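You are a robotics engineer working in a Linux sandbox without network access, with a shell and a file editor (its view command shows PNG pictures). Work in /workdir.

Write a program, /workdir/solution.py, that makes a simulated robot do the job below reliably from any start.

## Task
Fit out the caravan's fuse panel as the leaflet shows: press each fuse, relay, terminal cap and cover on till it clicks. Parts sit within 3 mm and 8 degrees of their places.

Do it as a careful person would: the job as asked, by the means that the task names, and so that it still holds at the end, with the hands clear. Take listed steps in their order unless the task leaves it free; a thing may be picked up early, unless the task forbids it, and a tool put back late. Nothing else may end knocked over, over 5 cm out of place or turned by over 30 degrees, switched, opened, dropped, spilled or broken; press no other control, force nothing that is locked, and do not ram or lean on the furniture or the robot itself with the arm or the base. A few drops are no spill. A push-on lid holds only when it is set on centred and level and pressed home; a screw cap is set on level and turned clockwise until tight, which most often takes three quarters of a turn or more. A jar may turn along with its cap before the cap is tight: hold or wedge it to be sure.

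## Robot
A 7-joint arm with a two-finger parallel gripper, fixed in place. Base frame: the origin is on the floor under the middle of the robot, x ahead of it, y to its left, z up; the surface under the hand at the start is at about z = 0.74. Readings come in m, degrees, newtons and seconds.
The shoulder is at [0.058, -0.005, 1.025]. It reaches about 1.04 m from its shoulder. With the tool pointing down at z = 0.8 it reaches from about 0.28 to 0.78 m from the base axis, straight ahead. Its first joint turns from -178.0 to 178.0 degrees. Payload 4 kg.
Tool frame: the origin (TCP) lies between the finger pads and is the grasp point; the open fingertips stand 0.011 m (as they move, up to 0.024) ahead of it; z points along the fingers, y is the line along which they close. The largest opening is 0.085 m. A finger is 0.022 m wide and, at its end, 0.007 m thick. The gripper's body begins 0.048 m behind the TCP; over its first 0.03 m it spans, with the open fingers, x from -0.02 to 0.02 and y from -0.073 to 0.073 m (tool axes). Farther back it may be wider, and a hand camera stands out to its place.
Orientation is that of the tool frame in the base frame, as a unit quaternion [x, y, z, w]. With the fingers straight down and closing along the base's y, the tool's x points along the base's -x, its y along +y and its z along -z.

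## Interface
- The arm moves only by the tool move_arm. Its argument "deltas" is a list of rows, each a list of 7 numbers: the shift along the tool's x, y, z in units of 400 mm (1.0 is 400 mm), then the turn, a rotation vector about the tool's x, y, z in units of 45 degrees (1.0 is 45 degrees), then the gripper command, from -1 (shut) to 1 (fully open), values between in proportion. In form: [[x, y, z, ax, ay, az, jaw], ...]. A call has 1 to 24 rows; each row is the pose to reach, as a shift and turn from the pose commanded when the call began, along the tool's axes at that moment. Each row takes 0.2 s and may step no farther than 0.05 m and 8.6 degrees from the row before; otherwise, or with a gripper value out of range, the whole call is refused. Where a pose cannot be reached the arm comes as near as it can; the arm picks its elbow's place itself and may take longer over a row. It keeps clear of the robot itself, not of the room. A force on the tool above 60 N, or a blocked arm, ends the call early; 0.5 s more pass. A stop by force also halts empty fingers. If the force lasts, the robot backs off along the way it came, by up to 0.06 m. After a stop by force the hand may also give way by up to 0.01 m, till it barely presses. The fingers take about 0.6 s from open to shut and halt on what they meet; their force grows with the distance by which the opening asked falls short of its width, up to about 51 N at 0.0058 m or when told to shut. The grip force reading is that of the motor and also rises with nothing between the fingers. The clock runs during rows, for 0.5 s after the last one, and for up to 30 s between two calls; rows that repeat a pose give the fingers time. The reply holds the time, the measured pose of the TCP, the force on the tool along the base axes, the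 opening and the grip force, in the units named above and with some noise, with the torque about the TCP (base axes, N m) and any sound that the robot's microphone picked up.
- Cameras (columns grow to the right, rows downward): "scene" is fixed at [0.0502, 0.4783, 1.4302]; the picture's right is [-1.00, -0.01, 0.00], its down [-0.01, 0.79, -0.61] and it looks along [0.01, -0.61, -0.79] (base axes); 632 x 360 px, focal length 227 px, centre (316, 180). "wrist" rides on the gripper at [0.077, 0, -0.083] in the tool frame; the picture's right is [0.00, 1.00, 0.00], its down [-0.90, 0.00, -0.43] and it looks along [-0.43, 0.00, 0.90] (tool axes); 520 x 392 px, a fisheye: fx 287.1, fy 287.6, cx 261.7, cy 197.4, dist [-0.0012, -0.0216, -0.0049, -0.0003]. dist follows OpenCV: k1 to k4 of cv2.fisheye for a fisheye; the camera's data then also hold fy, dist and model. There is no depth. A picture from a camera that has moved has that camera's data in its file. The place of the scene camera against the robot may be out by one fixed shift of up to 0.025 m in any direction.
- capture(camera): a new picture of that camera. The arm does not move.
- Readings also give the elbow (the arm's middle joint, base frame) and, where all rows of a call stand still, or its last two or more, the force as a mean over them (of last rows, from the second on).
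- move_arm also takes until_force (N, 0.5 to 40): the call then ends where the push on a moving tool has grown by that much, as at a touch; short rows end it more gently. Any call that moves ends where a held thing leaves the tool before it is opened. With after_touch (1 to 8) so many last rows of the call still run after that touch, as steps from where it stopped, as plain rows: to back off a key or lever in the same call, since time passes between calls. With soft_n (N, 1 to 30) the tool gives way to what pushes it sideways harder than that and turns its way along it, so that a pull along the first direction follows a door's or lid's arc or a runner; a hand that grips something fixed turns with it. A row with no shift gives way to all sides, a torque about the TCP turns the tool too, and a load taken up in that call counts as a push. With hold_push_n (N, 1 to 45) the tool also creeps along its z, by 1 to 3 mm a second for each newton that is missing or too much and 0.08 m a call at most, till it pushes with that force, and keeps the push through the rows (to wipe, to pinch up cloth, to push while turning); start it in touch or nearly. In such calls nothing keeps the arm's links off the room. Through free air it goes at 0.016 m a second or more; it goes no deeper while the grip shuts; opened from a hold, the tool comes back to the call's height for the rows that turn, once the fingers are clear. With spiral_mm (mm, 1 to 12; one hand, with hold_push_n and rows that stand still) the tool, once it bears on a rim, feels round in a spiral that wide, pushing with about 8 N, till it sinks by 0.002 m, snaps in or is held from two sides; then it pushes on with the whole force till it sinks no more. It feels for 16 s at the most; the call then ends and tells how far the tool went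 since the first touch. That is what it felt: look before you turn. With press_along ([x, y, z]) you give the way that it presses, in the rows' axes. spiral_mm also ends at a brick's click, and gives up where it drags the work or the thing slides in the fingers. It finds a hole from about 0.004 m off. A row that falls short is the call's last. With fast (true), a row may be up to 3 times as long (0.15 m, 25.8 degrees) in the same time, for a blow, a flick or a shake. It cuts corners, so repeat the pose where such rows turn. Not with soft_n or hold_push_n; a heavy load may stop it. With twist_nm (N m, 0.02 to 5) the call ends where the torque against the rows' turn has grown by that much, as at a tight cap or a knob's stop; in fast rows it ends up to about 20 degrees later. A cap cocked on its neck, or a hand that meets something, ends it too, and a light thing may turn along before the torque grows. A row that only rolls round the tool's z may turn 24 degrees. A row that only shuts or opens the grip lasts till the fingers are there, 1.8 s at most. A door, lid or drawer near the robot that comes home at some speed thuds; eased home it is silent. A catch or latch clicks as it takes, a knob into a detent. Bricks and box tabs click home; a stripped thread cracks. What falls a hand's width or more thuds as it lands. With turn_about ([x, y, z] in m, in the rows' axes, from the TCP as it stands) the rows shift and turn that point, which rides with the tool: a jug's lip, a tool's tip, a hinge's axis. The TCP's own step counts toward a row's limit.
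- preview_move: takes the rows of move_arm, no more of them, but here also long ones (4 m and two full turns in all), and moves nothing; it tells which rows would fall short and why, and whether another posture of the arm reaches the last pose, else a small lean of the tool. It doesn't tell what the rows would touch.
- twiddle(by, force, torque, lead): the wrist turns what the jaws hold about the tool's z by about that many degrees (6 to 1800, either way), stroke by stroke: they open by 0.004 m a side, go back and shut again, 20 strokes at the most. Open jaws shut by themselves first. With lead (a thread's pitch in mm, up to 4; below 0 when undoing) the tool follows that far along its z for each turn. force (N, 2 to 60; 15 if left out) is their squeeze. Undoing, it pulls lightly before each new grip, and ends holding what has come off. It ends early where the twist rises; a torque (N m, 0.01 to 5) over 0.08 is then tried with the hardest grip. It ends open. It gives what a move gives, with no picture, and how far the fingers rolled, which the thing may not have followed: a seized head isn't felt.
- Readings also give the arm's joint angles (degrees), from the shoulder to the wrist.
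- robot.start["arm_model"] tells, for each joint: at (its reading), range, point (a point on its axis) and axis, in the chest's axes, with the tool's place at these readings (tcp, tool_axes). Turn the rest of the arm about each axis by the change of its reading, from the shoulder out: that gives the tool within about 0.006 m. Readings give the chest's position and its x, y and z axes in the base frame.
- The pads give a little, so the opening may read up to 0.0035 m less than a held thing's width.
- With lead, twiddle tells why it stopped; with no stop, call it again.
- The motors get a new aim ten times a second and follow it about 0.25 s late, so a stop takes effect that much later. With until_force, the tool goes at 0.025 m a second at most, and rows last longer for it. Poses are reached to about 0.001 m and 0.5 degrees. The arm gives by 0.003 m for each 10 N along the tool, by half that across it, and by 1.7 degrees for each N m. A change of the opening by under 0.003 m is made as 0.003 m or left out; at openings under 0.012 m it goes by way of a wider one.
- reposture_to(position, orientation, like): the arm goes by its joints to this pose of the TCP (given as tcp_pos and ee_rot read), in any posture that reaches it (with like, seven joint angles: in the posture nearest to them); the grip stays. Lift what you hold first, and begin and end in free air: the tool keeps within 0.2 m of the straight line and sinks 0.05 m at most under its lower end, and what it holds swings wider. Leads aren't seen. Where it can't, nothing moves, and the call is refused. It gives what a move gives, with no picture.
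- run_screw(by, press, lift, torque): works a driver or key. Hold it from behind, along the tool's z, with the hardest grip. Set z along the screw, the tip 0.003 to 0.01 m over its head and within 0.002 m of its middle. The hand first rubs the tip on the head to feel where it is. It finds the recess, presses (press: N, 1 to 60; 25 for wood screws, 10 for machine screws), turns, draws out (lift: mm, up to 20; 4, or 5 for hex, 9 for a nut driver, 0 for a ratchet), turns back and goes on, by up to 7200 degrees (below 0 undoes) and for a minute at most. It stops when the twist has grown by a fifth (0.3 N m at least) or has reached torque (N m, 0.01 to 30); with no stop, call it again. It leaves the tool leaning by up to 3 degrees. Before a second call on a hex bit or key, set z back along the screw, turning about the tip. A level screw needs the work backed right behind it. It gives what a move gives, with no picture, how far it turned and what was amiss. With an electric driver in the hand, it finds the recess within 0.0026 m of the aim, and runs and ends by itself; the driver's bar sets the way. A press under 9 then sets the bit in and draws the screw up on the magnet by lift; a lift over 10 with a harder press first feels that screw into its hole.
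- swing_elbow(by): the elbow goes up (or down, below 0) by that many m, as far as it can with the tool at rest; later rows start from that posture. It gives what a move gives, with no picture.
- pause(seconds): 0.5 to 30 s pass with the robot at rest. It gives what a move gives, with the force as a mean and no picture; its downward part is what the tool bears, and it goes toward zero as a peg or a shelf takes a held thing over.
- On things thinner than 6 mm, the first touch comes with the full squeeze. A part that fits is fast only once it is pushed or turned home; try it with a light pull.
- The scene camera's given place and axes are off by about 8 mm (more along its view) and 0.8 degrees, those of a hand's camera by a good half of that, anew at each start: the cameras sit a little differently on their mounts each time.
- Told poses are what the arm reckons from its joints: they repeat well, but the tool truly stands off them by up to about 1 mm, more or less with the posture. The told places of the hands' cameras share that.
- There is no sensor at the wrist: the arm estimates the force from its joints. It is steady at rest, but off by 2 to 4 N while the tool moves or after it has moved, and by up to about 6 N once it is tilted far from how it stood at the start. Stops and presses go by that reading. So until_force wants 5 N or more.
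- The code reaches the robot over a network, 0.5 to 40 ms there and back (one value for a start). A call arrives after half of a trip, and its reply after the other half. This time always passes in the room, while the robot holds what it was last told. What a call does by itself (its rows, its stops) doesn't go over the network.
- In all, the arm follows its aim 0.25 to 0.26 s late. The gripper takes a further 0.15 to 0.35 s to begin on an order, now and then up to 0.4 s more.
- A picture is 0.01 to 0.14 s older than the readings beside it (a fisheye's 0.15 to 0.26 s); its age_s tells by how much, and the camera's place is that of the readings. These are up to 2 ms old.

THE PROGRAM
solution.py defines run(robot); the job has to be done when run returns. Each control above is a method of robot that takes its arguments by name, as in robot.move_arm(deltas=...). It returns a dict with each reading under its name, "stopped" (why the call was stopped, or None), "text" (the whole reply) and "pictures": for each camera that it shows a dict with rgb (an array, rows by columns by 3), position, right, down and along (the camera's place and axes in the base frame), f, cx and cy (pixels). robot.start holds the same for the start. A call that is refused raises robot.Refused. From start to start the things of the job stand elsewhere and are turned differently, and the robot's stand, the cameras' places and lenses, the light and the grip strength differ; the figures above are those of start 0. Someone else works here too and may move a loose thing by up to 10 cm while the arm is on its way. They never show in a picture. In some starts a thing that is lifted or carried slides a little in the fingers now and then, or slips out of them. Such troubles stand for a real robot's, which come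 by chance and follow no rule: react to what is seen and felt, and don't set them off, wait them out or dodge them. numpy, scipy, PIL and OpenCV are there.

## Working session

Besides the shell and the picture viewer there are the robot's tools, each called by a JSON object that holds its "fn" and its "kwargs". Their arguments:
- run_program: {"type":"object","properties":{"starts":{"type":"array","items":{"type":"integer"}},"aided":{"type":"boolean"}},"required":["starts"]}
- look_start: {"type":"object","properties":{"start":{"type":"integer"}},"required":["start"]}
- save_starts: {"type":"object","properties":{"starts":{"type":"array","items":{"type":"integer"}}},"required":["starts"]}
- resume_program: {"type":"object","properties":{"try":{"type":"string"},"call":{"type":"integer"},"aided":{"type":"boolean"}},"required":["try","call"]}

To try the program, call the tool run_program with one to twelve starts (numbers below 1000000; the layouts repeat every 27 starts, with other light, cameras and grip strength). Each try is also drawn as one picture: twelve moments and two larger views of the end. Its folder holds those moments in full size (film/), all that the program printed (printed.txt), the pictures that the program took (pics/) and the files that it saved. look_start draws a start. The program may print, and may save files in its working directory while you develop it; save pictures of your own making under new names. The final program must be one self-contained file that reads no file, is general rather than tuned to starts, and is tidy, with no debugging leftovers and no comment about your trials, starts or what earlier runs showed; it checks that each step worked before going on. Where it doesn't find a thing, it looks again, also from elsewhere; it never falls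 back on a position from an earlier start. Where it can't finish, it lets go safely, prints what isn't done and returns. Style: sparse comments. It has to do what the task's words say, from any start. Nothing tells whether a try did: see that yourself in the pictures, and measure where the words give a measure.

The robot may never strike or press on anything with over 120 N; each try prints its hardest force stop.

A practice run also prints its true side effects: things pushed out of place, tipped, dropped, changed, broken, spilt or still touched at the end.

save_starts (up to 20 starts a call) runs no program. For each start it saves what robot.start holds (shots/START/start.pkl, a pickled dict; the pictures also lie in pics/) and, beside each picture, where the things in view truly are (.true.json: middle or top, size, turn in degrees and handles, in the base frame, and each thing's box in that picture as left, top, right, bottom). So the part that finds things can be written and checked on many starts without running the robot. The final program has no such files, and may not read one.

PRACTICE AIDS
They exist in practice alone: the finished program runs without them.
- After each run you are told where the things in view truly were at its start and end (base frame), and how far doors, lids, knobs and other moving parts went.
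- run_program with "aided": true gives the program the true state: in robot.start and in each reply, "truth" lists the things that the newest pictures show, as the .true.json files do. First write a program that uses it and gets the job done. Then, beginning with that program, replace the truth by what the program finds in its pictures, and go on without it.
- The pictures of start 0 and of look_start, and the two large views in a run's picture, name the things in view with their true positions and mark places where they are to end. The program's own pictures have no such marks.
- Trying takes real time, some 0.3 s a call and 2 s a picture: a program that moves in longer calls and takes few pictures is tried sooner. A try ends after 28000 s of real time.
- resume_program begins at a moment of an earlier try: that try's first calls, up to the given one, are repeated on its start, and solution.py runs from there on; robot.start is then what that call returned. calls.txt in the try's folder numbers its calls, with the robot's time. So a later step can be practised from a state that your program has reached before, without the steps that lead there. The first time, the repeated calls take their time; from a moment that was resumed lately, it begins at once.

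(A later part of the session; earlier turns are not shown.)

```bash
cd /workdir && cat src/70_job.py
```

```text
TABLE_HEIGHT = 0.74
HARDEST_PRESS = 50


def search_path(width, *first):
    """Small steps in the panel's axes: through some first points, then to and fro over a wider area."""
    sweeps = [(way * side * width, y) for y, way in ((1.3, 1), (-1.3, -1), (2.6, 1), (-2.6, -1)) for side in (1, -1)]
    turns = np.array([(0, 0), *first, *sweeps])
    steps = [np.linspace(a, b, round(np.linalg.norm(b - a) / 1.3) + 1)[1:] for a, b in zip(turns, turns[1:])]
    return np.concatenate([turns[:1], *steps]) @ np.eye(2, 3) * MM


BLADE_SEARCH = search_path(3.9, (2.6, 0), (-3.9, 0), (3.9, 0))
HOOD_SEARCH = search_path(5.2, (0, -1.3), (0, 1.3), (0, 0), (2.6, 0), (-7.8, 0), (7.8, 0))


class Slip(Trouble):
    """The held part has left the fingers."""


class Job:
    def __init__(self, robot):
        self.robot, self.arm = robot, Arm(robot)
        self.mount, self.scene, self.planner = np.zeros(6), None, None
        self.grasp, self.lost_at = None, None

    def look(self):
        time.sleep(0.3)  # the pictures lag behind the arm
        picture = self.robot.capture(camera='wrist')['pictures']['wrist']
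        view = View(picture, self.arm.pose, self.arm.opening, self.mount)
        if self.scene:
            self.scene.paint(view)
        self.shots = getattr(self, 'shots', 0) + 1; log('   picture', self.shots); pickle.dump((picture, self.arm.pose, self.arm.opening, self.mount, self.scene and (self.scene.panel, self.scene.gains, self.scene.edge, [(t.shape.name, t.paint, t.pose, t.fitted) for t in self.scene.things])), open(f'p{self.shots:03d}.pkl', 'wb'))  # DBG
        return view

    @staticmethod
    def overhead(radius, azimuth, z, lean):
        return frame(radius * bearing(azimuth) + z * UP, hand_axes(azimuth, lean, azimuth))

    def find_panel(self):
        first = View(self.robot.start['pictures']['wrist'], self.arm.pose, self.arm.opening, self.mount)
        panel = spot_panel(first, TABLE_HEIGHT)
        azimuth = 0.6 * heading(self.arm.pose[:3, 3]) if panel is None else heading(panel[:3, 3])
        for swing in (0, -25, 25, -50, 50):
            self.arm.reposture(self.overhead(0.48, azimuth + swing, TABLE_HEIGHT + 0.26, 15))
            view = self.look()
            panel = spot_panel(view, TABLE_HEIGHT)
            if panel is not None:
                return panel, view
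        raise Trouble('the panel was not found')

    def survey(self, panel):
        views = []
        for k, swing in enumerate((44, 22, 0, -22, -44)):
            for radius, height, lean in ((0.38, 0.22, 10), (0.64, 0.23, 28))[::-1 if k % 2 else 1]:
                pose = self.overhead(radius, heading(panel[:3, 3]) + swing, panel[2, 3] + height, lean)
                if self.scene:
                    self.travel(pose, FULL_OPENING)
                else:
                    self.arm.go(pose)
                views.append(self.look())
        return views

    def get_bearings(self):
        """Finds the panel, calibrates the camera on its labels and takes stock of the table."""
        panel, view = self.find_panel()
        views = [view]
        for twist, lean, distance in ((90, 25, 0.23), (0, -25, 0.21), (0, 10, 0.22), (180, 10, 0.22)):
            twist += heading(panel[:3, 0])
            R = hand_axes(twist, lean, twist)
            eye = apply(panel, PANEL_TOP * MM * UP) - distance * R @ turn(y=-14) @ UP
            self.arm.go(frame(eye - R @ CAMERA_PLACE, R))
            views.append(self.look())
        rough = [spot_panel(view, panel[2, 3], panel) for view in views]
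        panel = self.calibrate(views, [pose if pose is None else refine_panel(view, pose, (7, 4, 2, 1.5), (9, 9, 9, 0.5, 0.5, 1))
                                       for view, pose in zip(views, rough)], panel)
        views += self.survey(panel)
        panel = self.calibrate(views, [refine_panel(view, panel) for view in views], panel)
        log('panel', panel[:3, 3], heading(panel[:3, 0]))  # DBG
        self.scene = Scene(panel, views)
        self.scene.detect(views)
        self.planner = Planner(self.arm, self.scene)

    def calibrate(self, views, edges, panel):
        usable = [(view, found) for view, found in zip(views, edges) if found is not None]
        if len(usable) < 2:
            raise Trouble("the panel's labels could not be made out")
        self.mount, panel = calibrate(*zip(*usable), panel, self.mount)
        for view in views:
            view.remount(self.mount)
        return panel

    def check_hold(self):
        arm = self.arm
        if self.grasp and ('left the tool' in (arm.reply['stopped'] or '') or arm.reply['grip_force'] < 5
                           or arm.opening < self.grasp.least_width):
            self.lost_at = apply(arm.pose @ self.grasp.held, self.grasp.shape.middle)
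            self.grasp = None
            raise Slip('the part slipped out of the fingers')

    def travel(self, target, opening=None):
        load = self.grasp.load if self.grasp else None
        width = self.grasp.width if self.grasp else self.arm.asked_opening if opening is None else opening
        A, via, B = self.planner.route(target, width, load)
        step = 0.03 if self.grasp else 0.04
        legs = [(A, (), None)] * bool(A[2, 3] > self.arm.aim[2, 3] + MM) + [(B, via, opening)]
        for pose, points, jaws in legs + [(target, (), None)] * bool(B[2, 3] > target[2, 3]):
            for _ in range(2):
                arrived = self.arm.go(pose, step, points, jaws)
                self.check_hold()
                if arrived or np.linalg.norm(self.arm.pose[:3, 3] - pose[:3, 3]) > 0.02:
                    break
                points = ()
            if not arrived:
                raise Trouble('the arm did not get through')

    def touch(self, pose, beyond=3 * MM):
        """Lowers the tool till it meets something. Returns how far above the pose it then stands."""
        self.arm.touch(shifted(pose, -beyond * UP))
        self.check_hold()
        return self.arm.pose[2, 3] - pose[2, 3]

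    def rise(self, by):
        self.arm.go(shifted(self.arm.aim, by * UP), 0.015)
        self.check_hold()

    def let_go(self, opening, rise):
        if np.linalg.norm(self.arm.lag()) > 1.5 * MM:
            self.arm.move(self.arm.pose)
        self.grasp = None
        self.arm.grip(opening)
        self.rise(rise)

    def inspect(self, spot, radius=0.06, height=0.16):
        spot = np.array([*spot[:2], self.scene.table])
        views = []
        for pose in self.planner.viewpoints(spot, height):
            self.travel(pose, FULL_OPENING)
            self.arm.raise_elbow()
            views.append(self.look())
        self.scene.update(views, spot, radius)

    def find(self, seat, missing):
        """A part for this seat, seen from close by. `missing` is how many of its kind are still to be fitted."""
        def candidates():
            return self.scene.loose(seat.shape, seat.paint)

        def nearest(spot, within=np.inf):
            distances = [np.linalg.norm((thing.middle - spot)[:2]) for thing in candidates()]
            return candidates()[np.argmin(distances)] if min(distances, default=within) < within else None

        surveys = 0
        for _ in range(8):
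            if self.lost_at is not None:
                spot, self.lost_at = self.lost_at, None
                self.inspect(spot, 0.07)
                if nearest(spot, 0.04):
                    return nearest(spot)
                if len(candidates()) < missing:
                    self.inspect(spot, 0.17, 0.26)
            elif not candidates() or (len(candidates()) < missing and not surveys):
                if surveys == 2:
                    break
                surveys += 1
                self.scene.update(self.survey(self.scene.panel), self.scene.panel[:3, 3], 1.0)
            else:
                self.lost_at = nearest(apply(self.scene.panel, seat.place)).middle
        return None

    def hover(self, grasp):
        self.travel(shifted(grasp.tool, 0.012 * UP - 0.045 * grasp.tool[:3, 2]), grasp.opening)

    def pick(self, part, seat):
        """Takes the part. Returns the part's and the tool's pose on a stage, or None twice if it can go to its seat."""
        first = self.planner.plan(part, seat)
        if first is None:
            raise Trouble('the fingers have no room beside it')
        self.hover(first[0])
        seen = self.scene.refit(part, [self.look()])
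        log('   refit', seen.told(), 'moved', (seen.middle - part.middle) / MM)  # DBG
        if seen.quality < 0.4 or np.linalg.norm(seen.middle - part.middle) > 0.008:
            raise Trouble('it does not lie where it was expected')
        if seen.quality > 0.4:
            part.pose = seen.pose
        grasp, stage, put = self.planner.plan(part, seat) or first
        log('  grasp', grasp.shape.name, 'direct' if stage is None else 'to stage', f'cost {grasp.cost:.1f} axis {grasp.axis} lean {angle_between(grasp.tool[:3, 2], -UP):.0f} roll {self.arm.roll(grasp.tool):.0f}', grasp.tool[:3, 3], grasp.opening, grasp.feel)  # DBG
        self.planner.failed.append(grasp.tool)
        if np.abs(grasp.tool - first[0].tool).max() > 0.1 or grasp.opening != first[0].opening:
            self.hover(grasp)
        self.arm.go(shifted(grasp.tool, (np.ptp(apply(part.pose, part.shape.points)[:, 2]) + 0.006) * UP))
        height = self.touch(grasp.tool, 3 * MM * grasp.feel)
        log('   height at grasp', height / MM)  # DBG
        if height > 2.5 * MM:
            raise Trouble('a finger came down on something')
        grasp.close_at(raised_to(self.arm.pose, grasp.tool[2, 3]) if grasp.feel else self.arm.pose)
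        width = self.arm.grip(0 if part.shape.blades else grasp.width - 4.5 * MM)
        if not grasp.least_width < width < grasp.width + 2.5 * MM or self.arm.reply['grip_force'] < 8:
            self.let_go(grasp.opening, 0.03)
            raise Trouble('the fingers did not close on it squarely')
        self.planner.failed.pop()
        self.scene.things.remove(part)
        self.grasp = grasp
        return stage, put

    def set_down(self, seat, stage, put):
        self.travel(shifted(put, 0.012 * UP))
        height = self.touch(put, 8 * MM)
        log('   set down at height', height / MM)  # DBG
        part = Thing(self.grasp.shape, seat.paint, stage)
        self.scene.things.append(part)
        self.lost_at = part.middle
        self.let_go(self.grasp.opening, 0.03)
        return part

    def put_back(self, seat):
        """Sets the held part down on the free table."""
        shape = self.grasp.shape
        for up, ready in [(up, ready) for ready in (shape is seat.shape, False) for up in shape.ups]:
            upward = self.grasp.held[:3, :3] @ up
            if abs(upward[1]) < 0.2 and -29 < np.degrees(np.arctan2(upward[0], -upward[2])) < 69:
                found = self.planner.staging([self.grasp], shape, up, seat, ready=ready)
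                if found:
                    return self.set_down(seat, *found[1:])
        raise Trouble('there is no place to set it down')

    def feel_for_socket(self, seat, home):
        """Slides the part over its socket under a light push, till blades are caught or a hood has sunk on."""
        for offset in (BLADE_SEARCH if seat.shape.blades else HOOD_SEARCH) @ self.scene.panel[:3, :3].T:
            wanted = raised_to(shifted(home, offset), self.arm.pose[2, 3])
            self.arm.bear(wanted, 1.8 * MM)
            self.check_hold()
            log('     slide', (offset @ self.scene.panel[:3, :3] / MM).round(1), ((self.arm.pose - home)[:3, 3] @ self.scene.panel[:3, :3] / MM).round(1))  # DBG
            if (np.linalg.norm((self.arm.pose - wanted)[:2, 3]) > 2.3 * MM if seat.shape.blades
                    else self.arm.pose[2, 3] < home[2, 3] + 3.2 * MM):
                return shifted(home, (0.9 * self.arm.pose + 0.1 * wanted - home)[:3, 3] * [1, 1, 0])
        raise Trouble('its socket was not felt')

    def press(self, home, down_to):
        """Pushes straight down, a little harder each time, till it clicks or the tool is that near to `home`."""
        clicks, z = self.arm.clicks, self.arm.pose[2, 3] - 3 * MM
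        for _ in range(22):
            z -= 2.5 * MM
            self.arm.bear(raised_to(home, self.arm.pose[2, 3]), self.arm.pose[2, 3] - z)
            self.check_hold()
            off = (self.arm.pose - home)[:3, 3]
            log('     press', (off @ self.scene.panel[:3, :3] / MM).round(1), self.arm.force)  # DBG
            if (self.arm.clicks > clicks or off[2] < down_to or np.linalg.norm(off[:2]) > 3 * MM
                    or self.arm.force[2] > HARDEST_PRESS or self.arm.reply['stopped']):
                break
        self.arm.move(raised_to(home, self.arm.pose[2, 3]), 0.008)
        return off[2]

    def insert(self, seat):
        """Pushes the held part into its socket and lets go."""
        home = self.planner.seated_tool(self.grasp, seat)
        if home is None:
            raise Trouble('the hand has no room at the seat')
        self.travel(shifted(home, (seat.mouth + 0.012) * UP))
        self.look(); log('   held', self.grasp.held.round(5).tolist())  # DBG
        height = self.touch(home, 0)
        log('   touched', (height - seat.mouth) / MM, 'over the mouth', ((self.arm.pose - home)[:3, 3] @ self.scene.panel[:3, :3] / MM).round(1))  # DBG
        if height > seat.mouth + 4 * MM or (seat.shape is FUSE and height < 2.8 * MM):
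            raise Trouble('it does not sit in the fingers as planned')
        home = self.feel_for_socket(seat, home)
        if self.press(home, 3 * MM if seat.shape is FUSE else -2 * MM) > seat.mouth - 2 * MM:
            raise Trouble('it did not go into its socket')
        self.let_go(self.grasp.width + 8 * MM, seat.shape.core[1, 2] + 0.012)

    def press_home(self, seat):
        """Presses on the part's top with shut fingers. Returns how far above its seat it then stands."""
        top = apply(self.scene.panel, seat.place + seat.shape.core[1, 2] * UP)
        home = frame(top + fingertip(0) * UP, hand_axes(heading(self.scene.panel[:3, 0])))
        self.travel(shifted(home, (seat.mouth + 0.008 if seat.shape is not CAP else 0.015) * UP), 0)
        height = self.touch(home)
        log('   top felt', height / MM)  # DBG
        if -1.5 * MM < height < seat.mouth + 0.5 * MM:
            height = self.press(home, -2 * MM)
        self.rise(0.02)
        return height

    def fit(self, seat, missing):
        part = None
        for _ in range(14):
            try:
                if self.grasp:
                    self.put_back(seat)
                part = part or self.find(seat, missing)
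                if part is None:
                    return False
                self.lost_at = part.middle
                stage, put = self.pick(part, seat)
                if stage is not None:
                    part = self.set_down(seat, stage, put)
                    part = part if part.shape is seat.shape else None
                    continue
                clicks = self.arm.clicks
                self.insert(seat)
                part = Thing(seat.shape, seat.paint, self.scene.panel @ frame(seat.place))
                self.scene.things.append(part)
                self.lost_at = part.middle
                height = self.press_home(seat) if self.arm.clicks == clicks else 0
                log('  END', seat.name, 'height', height / MM, 'clicks', self.arm.clicks - clicks)  # DBG
                if self.arm.clicks == clicks and abs(height) > 0.7 * MM:
                    raise Trouble('it did not click')
                part.fitted, self.lost_at = True, None
                return True
            except Trouble as trouble:
                print(f'{seat.name}: {trouble}')
                log('  TROUBLE', seat.name, trouble)  # DBG
                part = None
                self.back_off(0.025)
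        return False

    def back_off(self, by):
        if np.linalg.norm(self.arm.lag()) > 1.5 * MM:
            self.arm.move(self.arm.pose)
        try:
            self.rise(by)
        except Slip:
            pass

    def leave(self, seat):
        """Ends with empty fingers, well above the work."""
        try:
            if self.grasp:
                self.put_back(seat)
        except Trouble:
            if self.grasp:
                self.arm.touch(raised_to(self.arm.pose, self.scene.table))
                self.let_go(self.grasp.opening, 0.03)
        self.back_off(0.1)

    def run(self):
        """Returns the seats that are still empty."""
        self.get_bearings()
        for k, seat in enumerate(SEATS):
            log('SEAT', seat.name, self.arm.reply['time_s'])  # DBG
            missing = sum((other.shape, other.paint) == (seat.shape, seat.paint) for other in SEATS[k:])
            if not self.fit(seat, missing):
                self.leave(seat)
                return SEATS[k:]
        self.leave(SEATS[-1])
        return []


def run(robot):
    try:
        left = Job(robot).run()
        print('Not done: ' + '; '.join(seat.name for seat in left) if left else 'Every part has clicked home.')
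    except Trouble as trouble:
        print(f'Not done: the panel is not fitted out, since {trouble}.')
```

```bash
cd /workdir && cat src/60_planning.py src/40_shapes.py
```

```text
PANEL_SKIN = np.concatenate([box_skin(b, 4 * MM) for b in [PANEL_BODY] + PANEL_TABS + PANEL_BLOCKS + PANEL_POSTS])
LEANS = (0, 12, -12, 24, -24, 36, 48, 57, 65)
# How far above a part's origin the fingers stay as it goes in. A fuse is too low to be seated in the grip.
FINGER_ROOM = {FUSE: -2.2 * MM, RELAY: 2.5 * MM, CAP: 7 * MM, COVER: 9 * MM}


class Seat:
    """Where a part belongs. `mouth` is how high above it the part first meets its socket."""

    def __init__(self, shape, paint, x, y, z, mouth, name):
        self.shape, self.paint, self.mouth, self.name = shape, paint, mouth * MM, name
        self.place = np.array([x, y, z]) * MM


ROWS = list(zip(ROW_YS, ('back', 'front')))
SEATS = ([Seat(FUSE, paint, x, y, BLOCK_TOP, 6.5, f'{paint} fuse in place {k + 1} of the {row} row')
          for (y, row), paints in zip(ROWS, ROW_COLOURS) for k, (x, paint) in enumerate(zip(FUSE_XS, paints))]
         + [Seat(RELAY, paint, RELAY_X, y, SOCKET_TOP, 10, f'{paint} relay in socket {k + 1}')
            for k, (y, paint) in enumerate(zip(RELAY_YS, RELAY_COLOURS))]
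         + [Seat(CAP, paint, POST_X, y, PANEL_TOP, POST_TOP - PANEL_TOP, f'{paint} terminal cap')
            for y, paint in zip(ROW_YS, CAP_COLOURS)]
         + [Seat(COVER, 'clear', FUSE_XS[2], y, PANEL_TOP, BLOCK_TOP - PANEL_TOP, f'cover of the {row} row')
            for y, row in ROWS])


def boxes_distance(boxes, points):
    d = np.abs(points[:, None] - boxes.mean(1)) - (boxes[:, 1] - boxes[:, 0]) / 2
    return (np.linalg.norm(np.maximum(d, 0), axis=-1) + np.minimum(d.max(-1), 0)).min(1)


class Hand:
    """The room that the hand takes, with the fingers anywhere between two openings, and with its load."""

    def __init__(self, opening, closing_to=None, load=None):
        fingers = finger_boxes(opening)
        if closing_to is not None:
            fingers = [extent(np.r_[a, b]) for a, b in zip(fingers, finger_boxes(closing_to))]
        self.boxes = np.array(fingers + HAND_BOXES + ([] if load is None else [extent(load)]))
        self.trunk = self.boxes[self.boxes[:, 1, 2] < -0.015]
        self.corners, self.trunk_corners = (np.concatenate([corners(b) for b in some]) for some in (self.boxes, self.trunk))
        self.reach = extent(self.corners) + [[-0.025], [0.025]]

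    def lowest(self, T):
        return apply(T, self.corners)[:, 2].min()


class Room:
    """What the hand must keep clear of, as points on the things' surfaces."""

    def __init__(self, scene, but=None, floor=0.0):
        self.table = scene.table
        things = [thing for thing in scene.things if thing is not but]
        clouds = [apply(scene.panel, PANEL_SKIN)] + [apply(thing.pose, thing.shape.skin) for thing in things]
        margins = np.repeat([0] + [0.007 * (thing.shape is LEAFLET) for thing in things], [len(cloud) for cloud in clouds])
        points = np.concatenate(clouds)
        above = points[:, 2] > max(floor, self.table) + 1.5 * MM
        self.points, self.margins = points[above], margins[above]

    def clearance(self, hand, T):
        local = apply(inverse(T), self.points)
        near = np.all((local > hand.reach[0]) & (local < hand.reach[1]), axis=1)
        over_table = apply(T, hand.trunk_corners)[:, 2].min() - self.table
        distances = boxes_distance(hand.boxes, local[near]) - self.margins[near]
        return distances.min(initial=min(3 * over_table - 5 * MM, 0.025))

    def distance(self, shape, pose):
        return box_distance(shape.bounds, apply(inverse(pose), self.points)).min()


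class Grasp:
    """A way to take a part: the tool's pose, and the part's pose in the tool once the fingers have squared it."""

    def __init__(self, shape, pose, axis, tool, feel, margin=5 * MM):
        self.shape, self.pose, self.axis, self.tool, self.feel = shape, pose, axis, tool, feel
        self.width = np.ptp(shape.bounds[:, axis])
        self.least_width = 3 * MM if shape.name == 'lump' else self.width - 2.5 * MM
        self.opening = self.width + 2 * margin
        self.close_at(tool)

    def close_at(self, tool):
        held, middle = inverse(tool) @ self.pose, self.shape.bounds.mean(0)
        across = held[:3, self.axis] * np.sign(held[1, self.axis])
        R = turn(*np.degrees(np.cross(across, [0, 1, 0]))) @ held[:3, :3]
        self.held = frame(apply(held, middle) * [1, 0, 1] - R @ middle, R)
        self.load = apply(self.held, self.shape.points)


def hand_turns(part, up, for_seat):
    """Tool axes that close across a part and could then hold it with its axis `up` upward."""
    for spin, axis in itertools.product(part.shape.spins, range(part.shape.round, 3)):
        pose = part.pose @ spin
        if np.ptp(part.shape.bounds[:, axis]) > 0.06 or abs(up[axis]) > 0.1:
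            continue
        for across in (pose[:3, axis], -pose[:3, axis])[:1 if part.shape.round and axis == 1 else 2]:
            slope = round(np.degrees(np.arcsin(np.clip(across[2], -1, 1))))
            for rise, lean in itertools.product({slope} if for_seat else {slope, 0, 10, -10, 20, -20}, LEANS):
                if abs(rise) > 35 or abs(rise - slope) > 21:
                    continue
                R = turn(z=heading(across) + 90) @ turn(x=-rise) @ turn(y=-lean) @ DOWNWARD
                upward = R.T @ pose[:3, :3] @ up
                lean_after = np.degrees(np.arctan2(upward[0], -upward[2]))
                if -29 < lean_after < (29 if for_seat else 65.5):
                    cost = abs(rise - slope) / 8 + abs(rise) / 20 + (abs(lean) + abs(lean_after)) / 50 + 2.5 * (axis == 2)
                    yield R, pose, axis, cost


def grasp_options(part, up, for_seat, arm=None):
    """Grasps that would hold the part, whatever stands around: each as a cost and the arguments of a Grasp."""
    shape, options = part.shape, []
    along, heights = (a.ravel() * MM for a in np.meshgrid(np.arange(-18, 19, 1 if for_seat else 3), (0, 3, 6, 9, 12)))
    for R, pose, axis, cost in hand_turns(part, up, for_seat):
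        low, high = shape.bounds[:, axis]
        tip, reach = fingertip(high - low), (high - low) / 2 + 0.009
        ends = np.array([[x, y, tip] for x in (-PAD_HALF_WIDTH, PAD_HALF_WIDTH) for y in (-reach, reach)]) @ R.T
        middle = apply(pose, shape.bounds.mean(0))
        if arm and arm.ease(frame(middle - (tip + 0.004) * R[:, 2] - 0.015 * bearing(heading(middle)), R)) < -8:
            continue
        places = middle - tip * R[:, 2] + along[:, None] * unit(np.cross(UP, R[:, 1]))
        places[:, 2] = part.bottom + heights - ends[:, 2].min()
        places += R[:, 1] * [1, 1, 0] * ((middle - places) @ R[:, 1])[:, None]
        hold, offside = 1.0, 0.0
        for end in (low, high):
            face = (apply(pose, shape.skin[np.abs(shape.skin[:, axis] - end) < 0.6 * shape.pitch]) - places[:, None]) @ R
            inside = (np.abs(face[..., 0]) < PAD_HALF_WIDTH) & (face[..., 2] < tip) & (face[..., 2] > tip - 0.036)
            hold = np.minimum(hold, inside.sum(1) / min(face.shape[1], 280 * MM ** 2 / shape.pitch ** 2))
            offside += np.abs(face[..., 0].mean(1)) / 2
        good = hold > (0.3 if for_seat else 0.45)
        if for_seat:
            good &= ((places[:, None] + ends - pose[:3, 3]) @ pose[:3, 2]).min(1) >= FINGER_ROOM[shape]
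        costs = cost + 6 * (1 - hold) + offside / (8 * MM) + np.abs(heights - 3 * MM) / (30 * MM)
        options += [(costs[i], (shape, pose, axis, frame(places[i], R), heights[i] == 0)) for i in np.nonzero(good)[0]]
    return sorted(options, key=lambda option: option[0])


class Planner:
    def __init__(self, arm, scene):
        self.arm, self.scene = arm, scene
        self.failed = []

    def grasps(self, part, up, but, for_seat=False):
        """The grasps that the arm can make on a part where it lies, the best first."""
        room, options, hands = Room(self.scene, but, part.bottom), grasp_options(part, up, for_seat, self.arm), {}
        queue = sorted((cost + extra, k, margin, False) for k, (cost, _) in enumerate(options)
                       for margin, extra in ((5 * MM, 0), (2.5 * MM, 1.2)))
        while queue:
            cost, k, margin, checked = heapq.heappop(queue)
            grasp = Grasp(*options[k][1], margin)
            if checked:
                grasp.cost = cost  # DBG
                yield grasp
                continue
            ease = min(self.arm.ease(grasp.tool), self.arm.ease(shifted(grasp.tool, 0.05 * UP)))
            if ease < 0 or (for_seat and not self.handy(grasp.tool)):
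                continue
            if grasp.opening not in hands:
                hands[grasp.opening] = Hand(grasp.opening, grasp.width)
            hand = hands[grasp.opening]
            clearance = room.clearance(hand, grasp.tool)
            if clearance > 0.8 * MM and boxes_distance(hand.trunk, apply(grasp.held, part.shape.skin)).min() > 3 * MM:
                repeats = sum(np.linalg.norm(T[:3, 3] - grasp.tool[:3, 3]) < 0.012
                              and np.sum(T[:3, :3] * grasp.tool[:3, :3]) > 2.9 for T in self.failed)
                cost += 0.7 * max(6 - clearance / MM, 0) + max(15 - ease, 0) / 10 + 2 * repeats
                heapq.heappush(queue, (cost + abs(self.arm.roll(grasp.tool) + 60) / 200, k, margin, True))

    def handy(self, tool):
        """Whether a part taken so can be turned upright without a wide swing of the arm."""
        distance = np.linalg.norm((tool[:3, 3] - self.arm.shoulder)[:2])
        return angle_between(tool[:3, 2], -UP) < 40 or (68 < abs(self.arm.roll(tool)) < 130 and 0.27 < distance < 0.58)

    def seated_tool(self, grasp, seat):
        """The tool's pose with the held part on its seat, or None if the hand has no room there."""
        room, hand, found = Room(self.scene), Hand(grasp.width + 8 * MM), []
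        for spin in seat.shape.spins:
            tool = self.scene.panel @ frame(seat.place) @ spin @ inverse(grasp.held)
            ease = self.arm.ease(tool)
            clearance = room.clearance(hand, shifted(tool, 6 * MM * UP)) if ease > 0 else 0
            if clearance > 1.5 * MM:
                twist = wrap(swing_and_twist(tool[:3, :3])[1] - heading(self.scene.panel[:3, 0]))
                found.append((max(3 - clearance / MM, 0) + max(10 - ease, 0) / 10 + abs(twist) / 180, tool))
        return min(found, key=lambda each: each[0])[1] if found else None

    def direct_grasp(self, part, seat):
        """A grasp with which the part goes straight to its seat, or None."""
        squarely = max(np.max(part.shape.ups @ (part.pose @ spin)[2, :3]) for spin in part.shape.spins) > 0.995
        if not squarely or abs(part.bottom - self.scene.table) > 1.5 * MM:
            return None
        for grasp in itertools.islice(self.grasps(part, UP, part, True), 8):
            if self.seated_tool(grasp, seat) is not None:
                return grasp

    def placings(self, model, tool, hand, seat, but):
        """Shifts and turns that bring a model part to a free place, where the hand has room in the given pose."""
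        room, base = Room(self.scene, but), self.arm.shoulder * [1, 1, 0]
        goal = apply(self.scene.panel, seat.place)
        spots = [(base + r * bearing(azimuth), azimuth) for r in np.arange(0.31, 0.55, 0.025)
                 for azimuth in heading(goal - base) + np.arange(-70, 71, 5)]
        places = [(np.linalg.norm((spot - goal)[:2]) + 0.01 * k, spot, azimuth + roll) for spot, azimuth in spots
                  for k, roll in enumerate((-90, -103, -78, -116)) if self.scene.inside(spot) > 0.08]
        places += [(cost + 0.1, spot, twist + 180) for cost, spot, twist in places]
        for _, spot, twist in sorted(places, key=lambda place: place[0]):
            placing = frame(spot, turn(z=twist - swing_and_twist(tool[:3, :3])[1]))
            if (room.distance(model.shape, placing @ model.pose) > 0.03 and self.handy(placing @ tool)
                    and self.arm.ease(placing @ tool) > 8 and room.clearance(hand, placing @ tool) > 9 * MM):
                yield placing

    def staging(self, grasps, shape, up, seat, but=None, ready=True):
        """The first of the grasps that can set the part down with its axis `up` upward, with the part's and the
        tool's pose there. If `ready`, the part can then be taken in the way that its seat needs."""
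        model = Thing(shape, seat.paint, shape.resting(up, 0, self.scene.table * UP))
        room = Room(self.scene, but)
        if ready:
            options = (Grasp(*arguments) for _, arguments in grasp_options(model, UP, True)[:40])
            second = next((grasp for grasp in options if self.seated_tool(grasp, seat) is not None), None)
            if second is None:
                return None
            placings = self.placings(model, second.tool, Hand(second.opening, second.width), seat, but)
        for grasp in grasps:
            hand, tool = Hand(grasp.opening, grasp.width), model.pose @ inverse(grasp.held)
            short = self.scene.table - hand.lowest(tool)
            if short > 4 * MM:
                continue
            tool = shifted(tool, max(short, 0) * UP)
            placings, again = itertools.tee(placings if ready else self.placings(model, tool, hand, seat, but))
            for placing in itertools.islice(again, 100):
                if self.arm.ease(placing @ tool) > 5 and room.clearance(hand, placing @ tool) > 6 * MM:
                    return grasp, placing @ model.pose, placing @ tool
        return None

    def plan(self, part, seat):
        """A grasp, with the part's and the tool's pose on a stage if it has to be taken anew; None if there is none."""
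        grasp = self.direct_grasp(part, seat)
        if grasp:
            return grasp, None, None
        ways = [(part, up, ready) for ready in (True, False) for up in part.shape.ups]
        if part.shape.blades:
            ways.insert(len(part.shape.ups), (part.as_lump(), UP, False))
        for model, up, ready in ways:
            found = self.staging(itertools.islice(self.grasps(model, up, part), 12), model.shape, up, seat, part, ready)
            if found:
                return found
        return None

    def viewpoints(self, spot, least_height):
        """Two poses from which the camera looks down on a spot."""
        room, hand, azimuth = Room(self.scene), Hand(FULL_OPENING), heading(spot - self.arm.shoulder)
        for height, roll, lean in itertools.product(least_height + np.arange(5) * 0.03, (0, -80, 80), (20, 10, 0, -12, 32, 45)):
            R = hand_axes(azimuth + roll, lean, azimuth)
            eye = spot - height * unit(R @ CAMERA_AXIS - 2 * UP)
            poses = [frame(eye + side * bearing(azimuth + 90) - R @ CAMERA_PLACE, R) for side in (-0.035, 0.035)]
            if all(self.arm.ease(T) > 3 and room.clearance(hand, T) > 0.015 and hand.lowest(T) > self.scene.table + 0.035
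                   for T in poses):
                return sorted(poses, key=lambda T: np.linalg.norm(T[:3, 3] - self.arm.pose[:3, 3]))
        raise Trouble('a place cannot be looked at from close by')

    def route(self, target, opening, load=None):
        """A way to a pose over whatever stands between: the raised start, the points passed, the raised target.
        A load is carried low and round the panel."""
        start, room, hand = self.arm.aim, Room(self.scene), Hand(opening, self.arm.opening, load)
        ring = apply(self.scene.panel, rectangle(0, 0, 380, 250, 0))
        detours = [[]] + [[ring[k]] for k in range(4)] + [[ring[k], ring[(k + way) % 4]] for k in range(4) for way in (1, -1)]
        options = []
        for via in detours:
            line = np.array([start[:3, 3], *via, target[:3, 3]]) * [1, 1, 0]
            middles = np.linspace(line[:-1], line[1:], 40)
            over = box_distance(PANEL_BODY, apply(inverse(self.scene.panel), middles) * [1, 1, 0]) < 0.025
            length = np.linalg.norm(np.diff(line, axis=0), axis=1) @ (1 + 3 * (load is not None) * over.mean(0))
            options += [(length + 2 * lift, via, lift) for lift in (0.03, 0.045, 0.062, 0.08, 0.11, 0.16, 0.22)]
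        for margin, least_ease in ((0.011, -3), (0.004, -15)):
            for _, via, lift in sorted(options, key=lambda option: option[0]):
                A, B = (shifted(T, max(self.scene.table + lift - hand.lowest(T), 0) * UP) for T in (start, target))
                via = [[*point[:2], z] for point, z in zip(via, np.linspace(A[2, 3], B[2, 3], len(via) + 2)[1:-1])]
                if all(self.arm.ease(T) > least_ease and room.clearance(hand, T) > margin
                       and hand.lowest(T) > self.scene.table + margin for T in [A] + self.arm.between(A, B, 0.02, via)):
                    return A, via, B
        raise Trouble('there is no free way')
class Solid:
    """Convex pieces of one paint, kept as edges with the two faces that meet there."""

    def __init__(self, pieces):
        self.clouds, points, ends, planes = [], [], [], []
        for piece in pieces:
            hull, first = ConvexHull(piece), len(points)
            for face, (triangle, neighbours) in enumerate(zip(hull.simplices, hull.neighbors)):
                for k, other in enumerate(neighbours):
                    normal, other_normal = hull.equations[[face, other], :3]
                    if other > face and normal @ other_normal < 0.9999:
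                        a, b = piece[np.delete(triangle, k)]
                        a, b = (a, b) if np.cross(normal, other_normal) @ (b - a) < 0 else (b, a)
                        n = int(np.ceil(np.linalg.norm(b - a) / 0.036))
                        ends += [(len(points) + i, len(points) + i + 1) for i in range(n)]
                        planes += [hull.equations[[face, other]]] * n
                        points += list(np.linspace(a, b, n + 1))
            self.clouds.append(np.unique(np.round(points[first:], 7), axis=0))
        self.points, index = np.unique(np.round(points, 7), axis=0, return_inverse=True)
        self.ends, self.planes = index.ravel()[ends], np.array(planes)

    def outline(self, view, poses):
        """The silhouettes' edges in pixels, for many poses at once: whose they are, their starts and their steps."""
        eyes = np.einsum('hji,hj->hi', poses[:, :3, :3], view.eye - poses[:, :3, 3])
        facing = np.tensordot(eyes, self.planes[..., :3], (1, 2)) + self.planes[..., 3] > 0
        owner, edge = np.nonzero(facing[..., 0] != facing[..., 1])
        pixels = view.project(self.points @ poses[:, :3, :3].transpose(0, 2, 1) + poses[:, None, :3, 3])
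        forward = facing[owner, edge, 0].astype(int)
        start = pixels[owner, self.ends[edge, 1 - forward]]
        return owner, start, pixels[owner, self.ends[edge, forward]] - start

    def area(self, view, pose):
        _, start, step = self.outline(view, pose[None])
        return np.sum(start[:, 0] * step[:, 1] - start[:, 1] * step[:, 0]) / 2


class Shape:
    """A kind of thing. A part's origin is where it meets its seat, z is up when fitted, and it is gripped along y."""

    def __init__(self, name, body, blades=(), ups=((0, 0, 1),), opaque=None, spin=180):
        self.name, self.body, self.opaque = name, Solid(body), Solid(opaque or body)
        self.blades = Solid(blades) if blades else None
        self.clouds = self.body.clouds + (self.blades.clouds if blades else [])
        self.points = np.concatenate(self.clouds)
        self.core, self.bounds = extent(self.body.points), extent(self.points)
        self.middle = self.core.mean(0)
        self.radius = np.linalg.norm(self.points - self.middle, axis=1).max()
        self.ups, self.round = unit(ups), spin < 180
        self.spins = [frame(R=turn(z=angle)) for angle in range(0, 360, spin)]  # the turns that leave it as it is
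        self.pitch = 12 * MM if self.radius > 0.2 else min(self.radius / 7, 4 * MM)
        self.skin = np.concatenate([hull_skin(cloud, self.pitch) for cloud in self.clouds])

    def resting(self, up, yaw, spot):
        """The pose in which the thing rests on a level spot with its axis `up` upward."""
        R = turn(z=yaw) @ Rotation.align_vectors([UP], [up])[0].as_matrix()
        place = spot - R @ self.middle
        return frame([*place[:2], spot[2] - (self.points @ up).min()], R)


def block(x, y, z):
    return corners(box(x, y, z))


FUSE = Shape('fuse', [np.r_[block(span(0, 5), span(0, 18.4), (0, 12)), block(span(0, 6), span(0, 19.1), (10, 12))]],
             [block(span(0, 0.7), span(y, 5.2), (-6.5, 0)) for y in (-4.65, 4.65)],
             ups=[(1, 0, 0.05), (0, 1, 0), (0, 0, -1)])
RELAY = Shape('relay', [block(span(0, 16), span(0, 23), (0, 25))],
              [block(span(x, 0.8), span(y, 6.3), (-10, 0)) for x in (-4, 4) for y in (-5, 5)],
              ups=[(1, 0, 0), (0, 1, 0), (0, 0, -1), (0, 0, 1)])
CAP = Shape('terminal cap', [np.r_[circle(0, 0, 9.6, 0, 12), circle(0, 0, 9.6, 18, 12), circle(0, 0, 7.8, 21, 12)]],
            ups=[(0, 0, 1), (1, 0, 0), (0, 0, -1)], spin=20)
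COVER = Shape('fuse cover', [block(span(0, 136), span(0, 31), (0, 25))], ups=[(0, 0, 1), (1, 0, 0), (0, 1, 0), (0, 0, -1)],
              opaque=[block(span(0, 136), span(0, 31), (23, 25))])
FUSE_HOLDER = Shape('fuse holder', [block(span(0, 160), span(0, 40), (0, 12))])
RELAY_HOLDER = Shape('relay holder', [block(span(0, 132), span(0, 40), (0, 8))])
LEAFLET = Shape('leaflet', [np.r_[block(span(0, 420), (-96, 96), (0, 2)), block(span(0, 420), (44, 50), (263, 265))]])

NODES, WEIGHTS = np.polynomial.legendre.leggauss(5)


class Evidence:
    """What one picture says for and against a paint near some place, summed quickly over any silhouette."""

    def __init__(self, view, paint, unknown, around):
        self.view = view
        pixels = view.project(around)
        self.low = np.clip(pixels.min(0) - 12, 0, np.array(unknown.shape[::-1]) - 24).astype(int)
        high = np.maximum(pixels.max(0) + 12, self.low + 24).astype(int)
        window = np.s_[self.low[1]:high[1], self.low[0]:high[0]]
        own, table = view.paints[paint][window], view.paints['table'][window]
        valid = view.clear[window] * ~unknown[window]
        self.votes = (own - table - 0.3 * np.maximum(1 - own - table, 0)) * valid
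        self.flows = [self.flow(self.votes), self.flow(valid)]

    @staticmethod
    def flow(values):
        """A field whose outflow from any region is the sum of the values inside it."""
        size = [cv2.getOptimalDFTSize(n + 16) for n in values.shape]
        spectrum = np.fft.rfft2(values, size)
        ky, kx = 2j * np.pi * np.fft.fftfreq(size[0])[:, None], 2j * np.pi * np.fft.rfftfreq(size[1])
        potential = spectrum / (kx * kx + ky * ky + 1e-12)
        across = np.fft.irfft2(potential * kx, size) + spectrum[0, 0].real / np.prod(size) * np.arange(size[1])
        return np.dstack([across, np.fft.irfft2(potential * ky, size)]).astype(np.float32)

    def total(self, solid, poses, which=0):
        owner, start, step = solid.outline(self.view, poses)
        size = np.array(self.flows[0].shape[1::-1]) - 9
        start, end = np.clip(start - self.low, 0, size), np.clip(start + step - self.low, 0, size)
        step = end - start
        flow = np.tensordot(WEIGHTS / 2, sample(self.flows[which], start + step * (NODES[:, None, None] + 1) / 2), 1)
        return np.bincount(owner, flow[:, 0] * step[:, 1] - flow[:, 1] * step[:, 0], len(poses))


def climb(score, starts, pivot, spread, rounds, tries, axes=np.eye(3)):
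    """Random search that improves many poses at once. `spread` is in mm and degrees along the given axes."""
    random = np.random.default_rng(0)
    means, shapes = np.zeros((len(starts), 6)), np.tile(np.eye(6), (len(starts), 1, 1))
    pivots = starts[:, :3, :3] @ pivot + starts[:, :3, 3]

    def moved(steps):
        steps = steps * spread
        R = Rotation.from_rotvec(steps[..., 3:].reshape(-1, 3) @ axes.T, degrees=True).as_matrix()
        poses = np.repeat(starts[:, None], steps.shape[1], 1)
        poses[..., :3, :3] = R.reshape(*steps.shape[:2], 3, 3) @ poses[..., :3, :3]
        poses[..., :3, 3] = pivots[:, None] + steps[..., :3] @ axes.T * MM - poses[..., :3, :3] @ pivot
        return poses.reshape(-1, 4, 4)

    for _ in range(rounds):
        noise = random.normal(size=(len(starts), tries // 2, 6))
        steps = means[:, None] + np.concatenate([noise, -noise], 1) @ np.linalg.cholesky(shapes).transpose(0, 2, 1)
        order = np.argsort(-score(moved(steps)).reshape(len(starts), -1), axis=1)[:, :tries // 5]
        best = np.take_along_axis(steps, order[..., None], 1) - means[:, None]
        means += best.mean(1)
        shapes = 0.3 * shapes + 0.7 * best.transpose(0, 2, 1) @ best / best.shape[1] + 1e-6 * np.eye(6)
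    poses = moved(means[:, None])
    return poses, score(poses)
```

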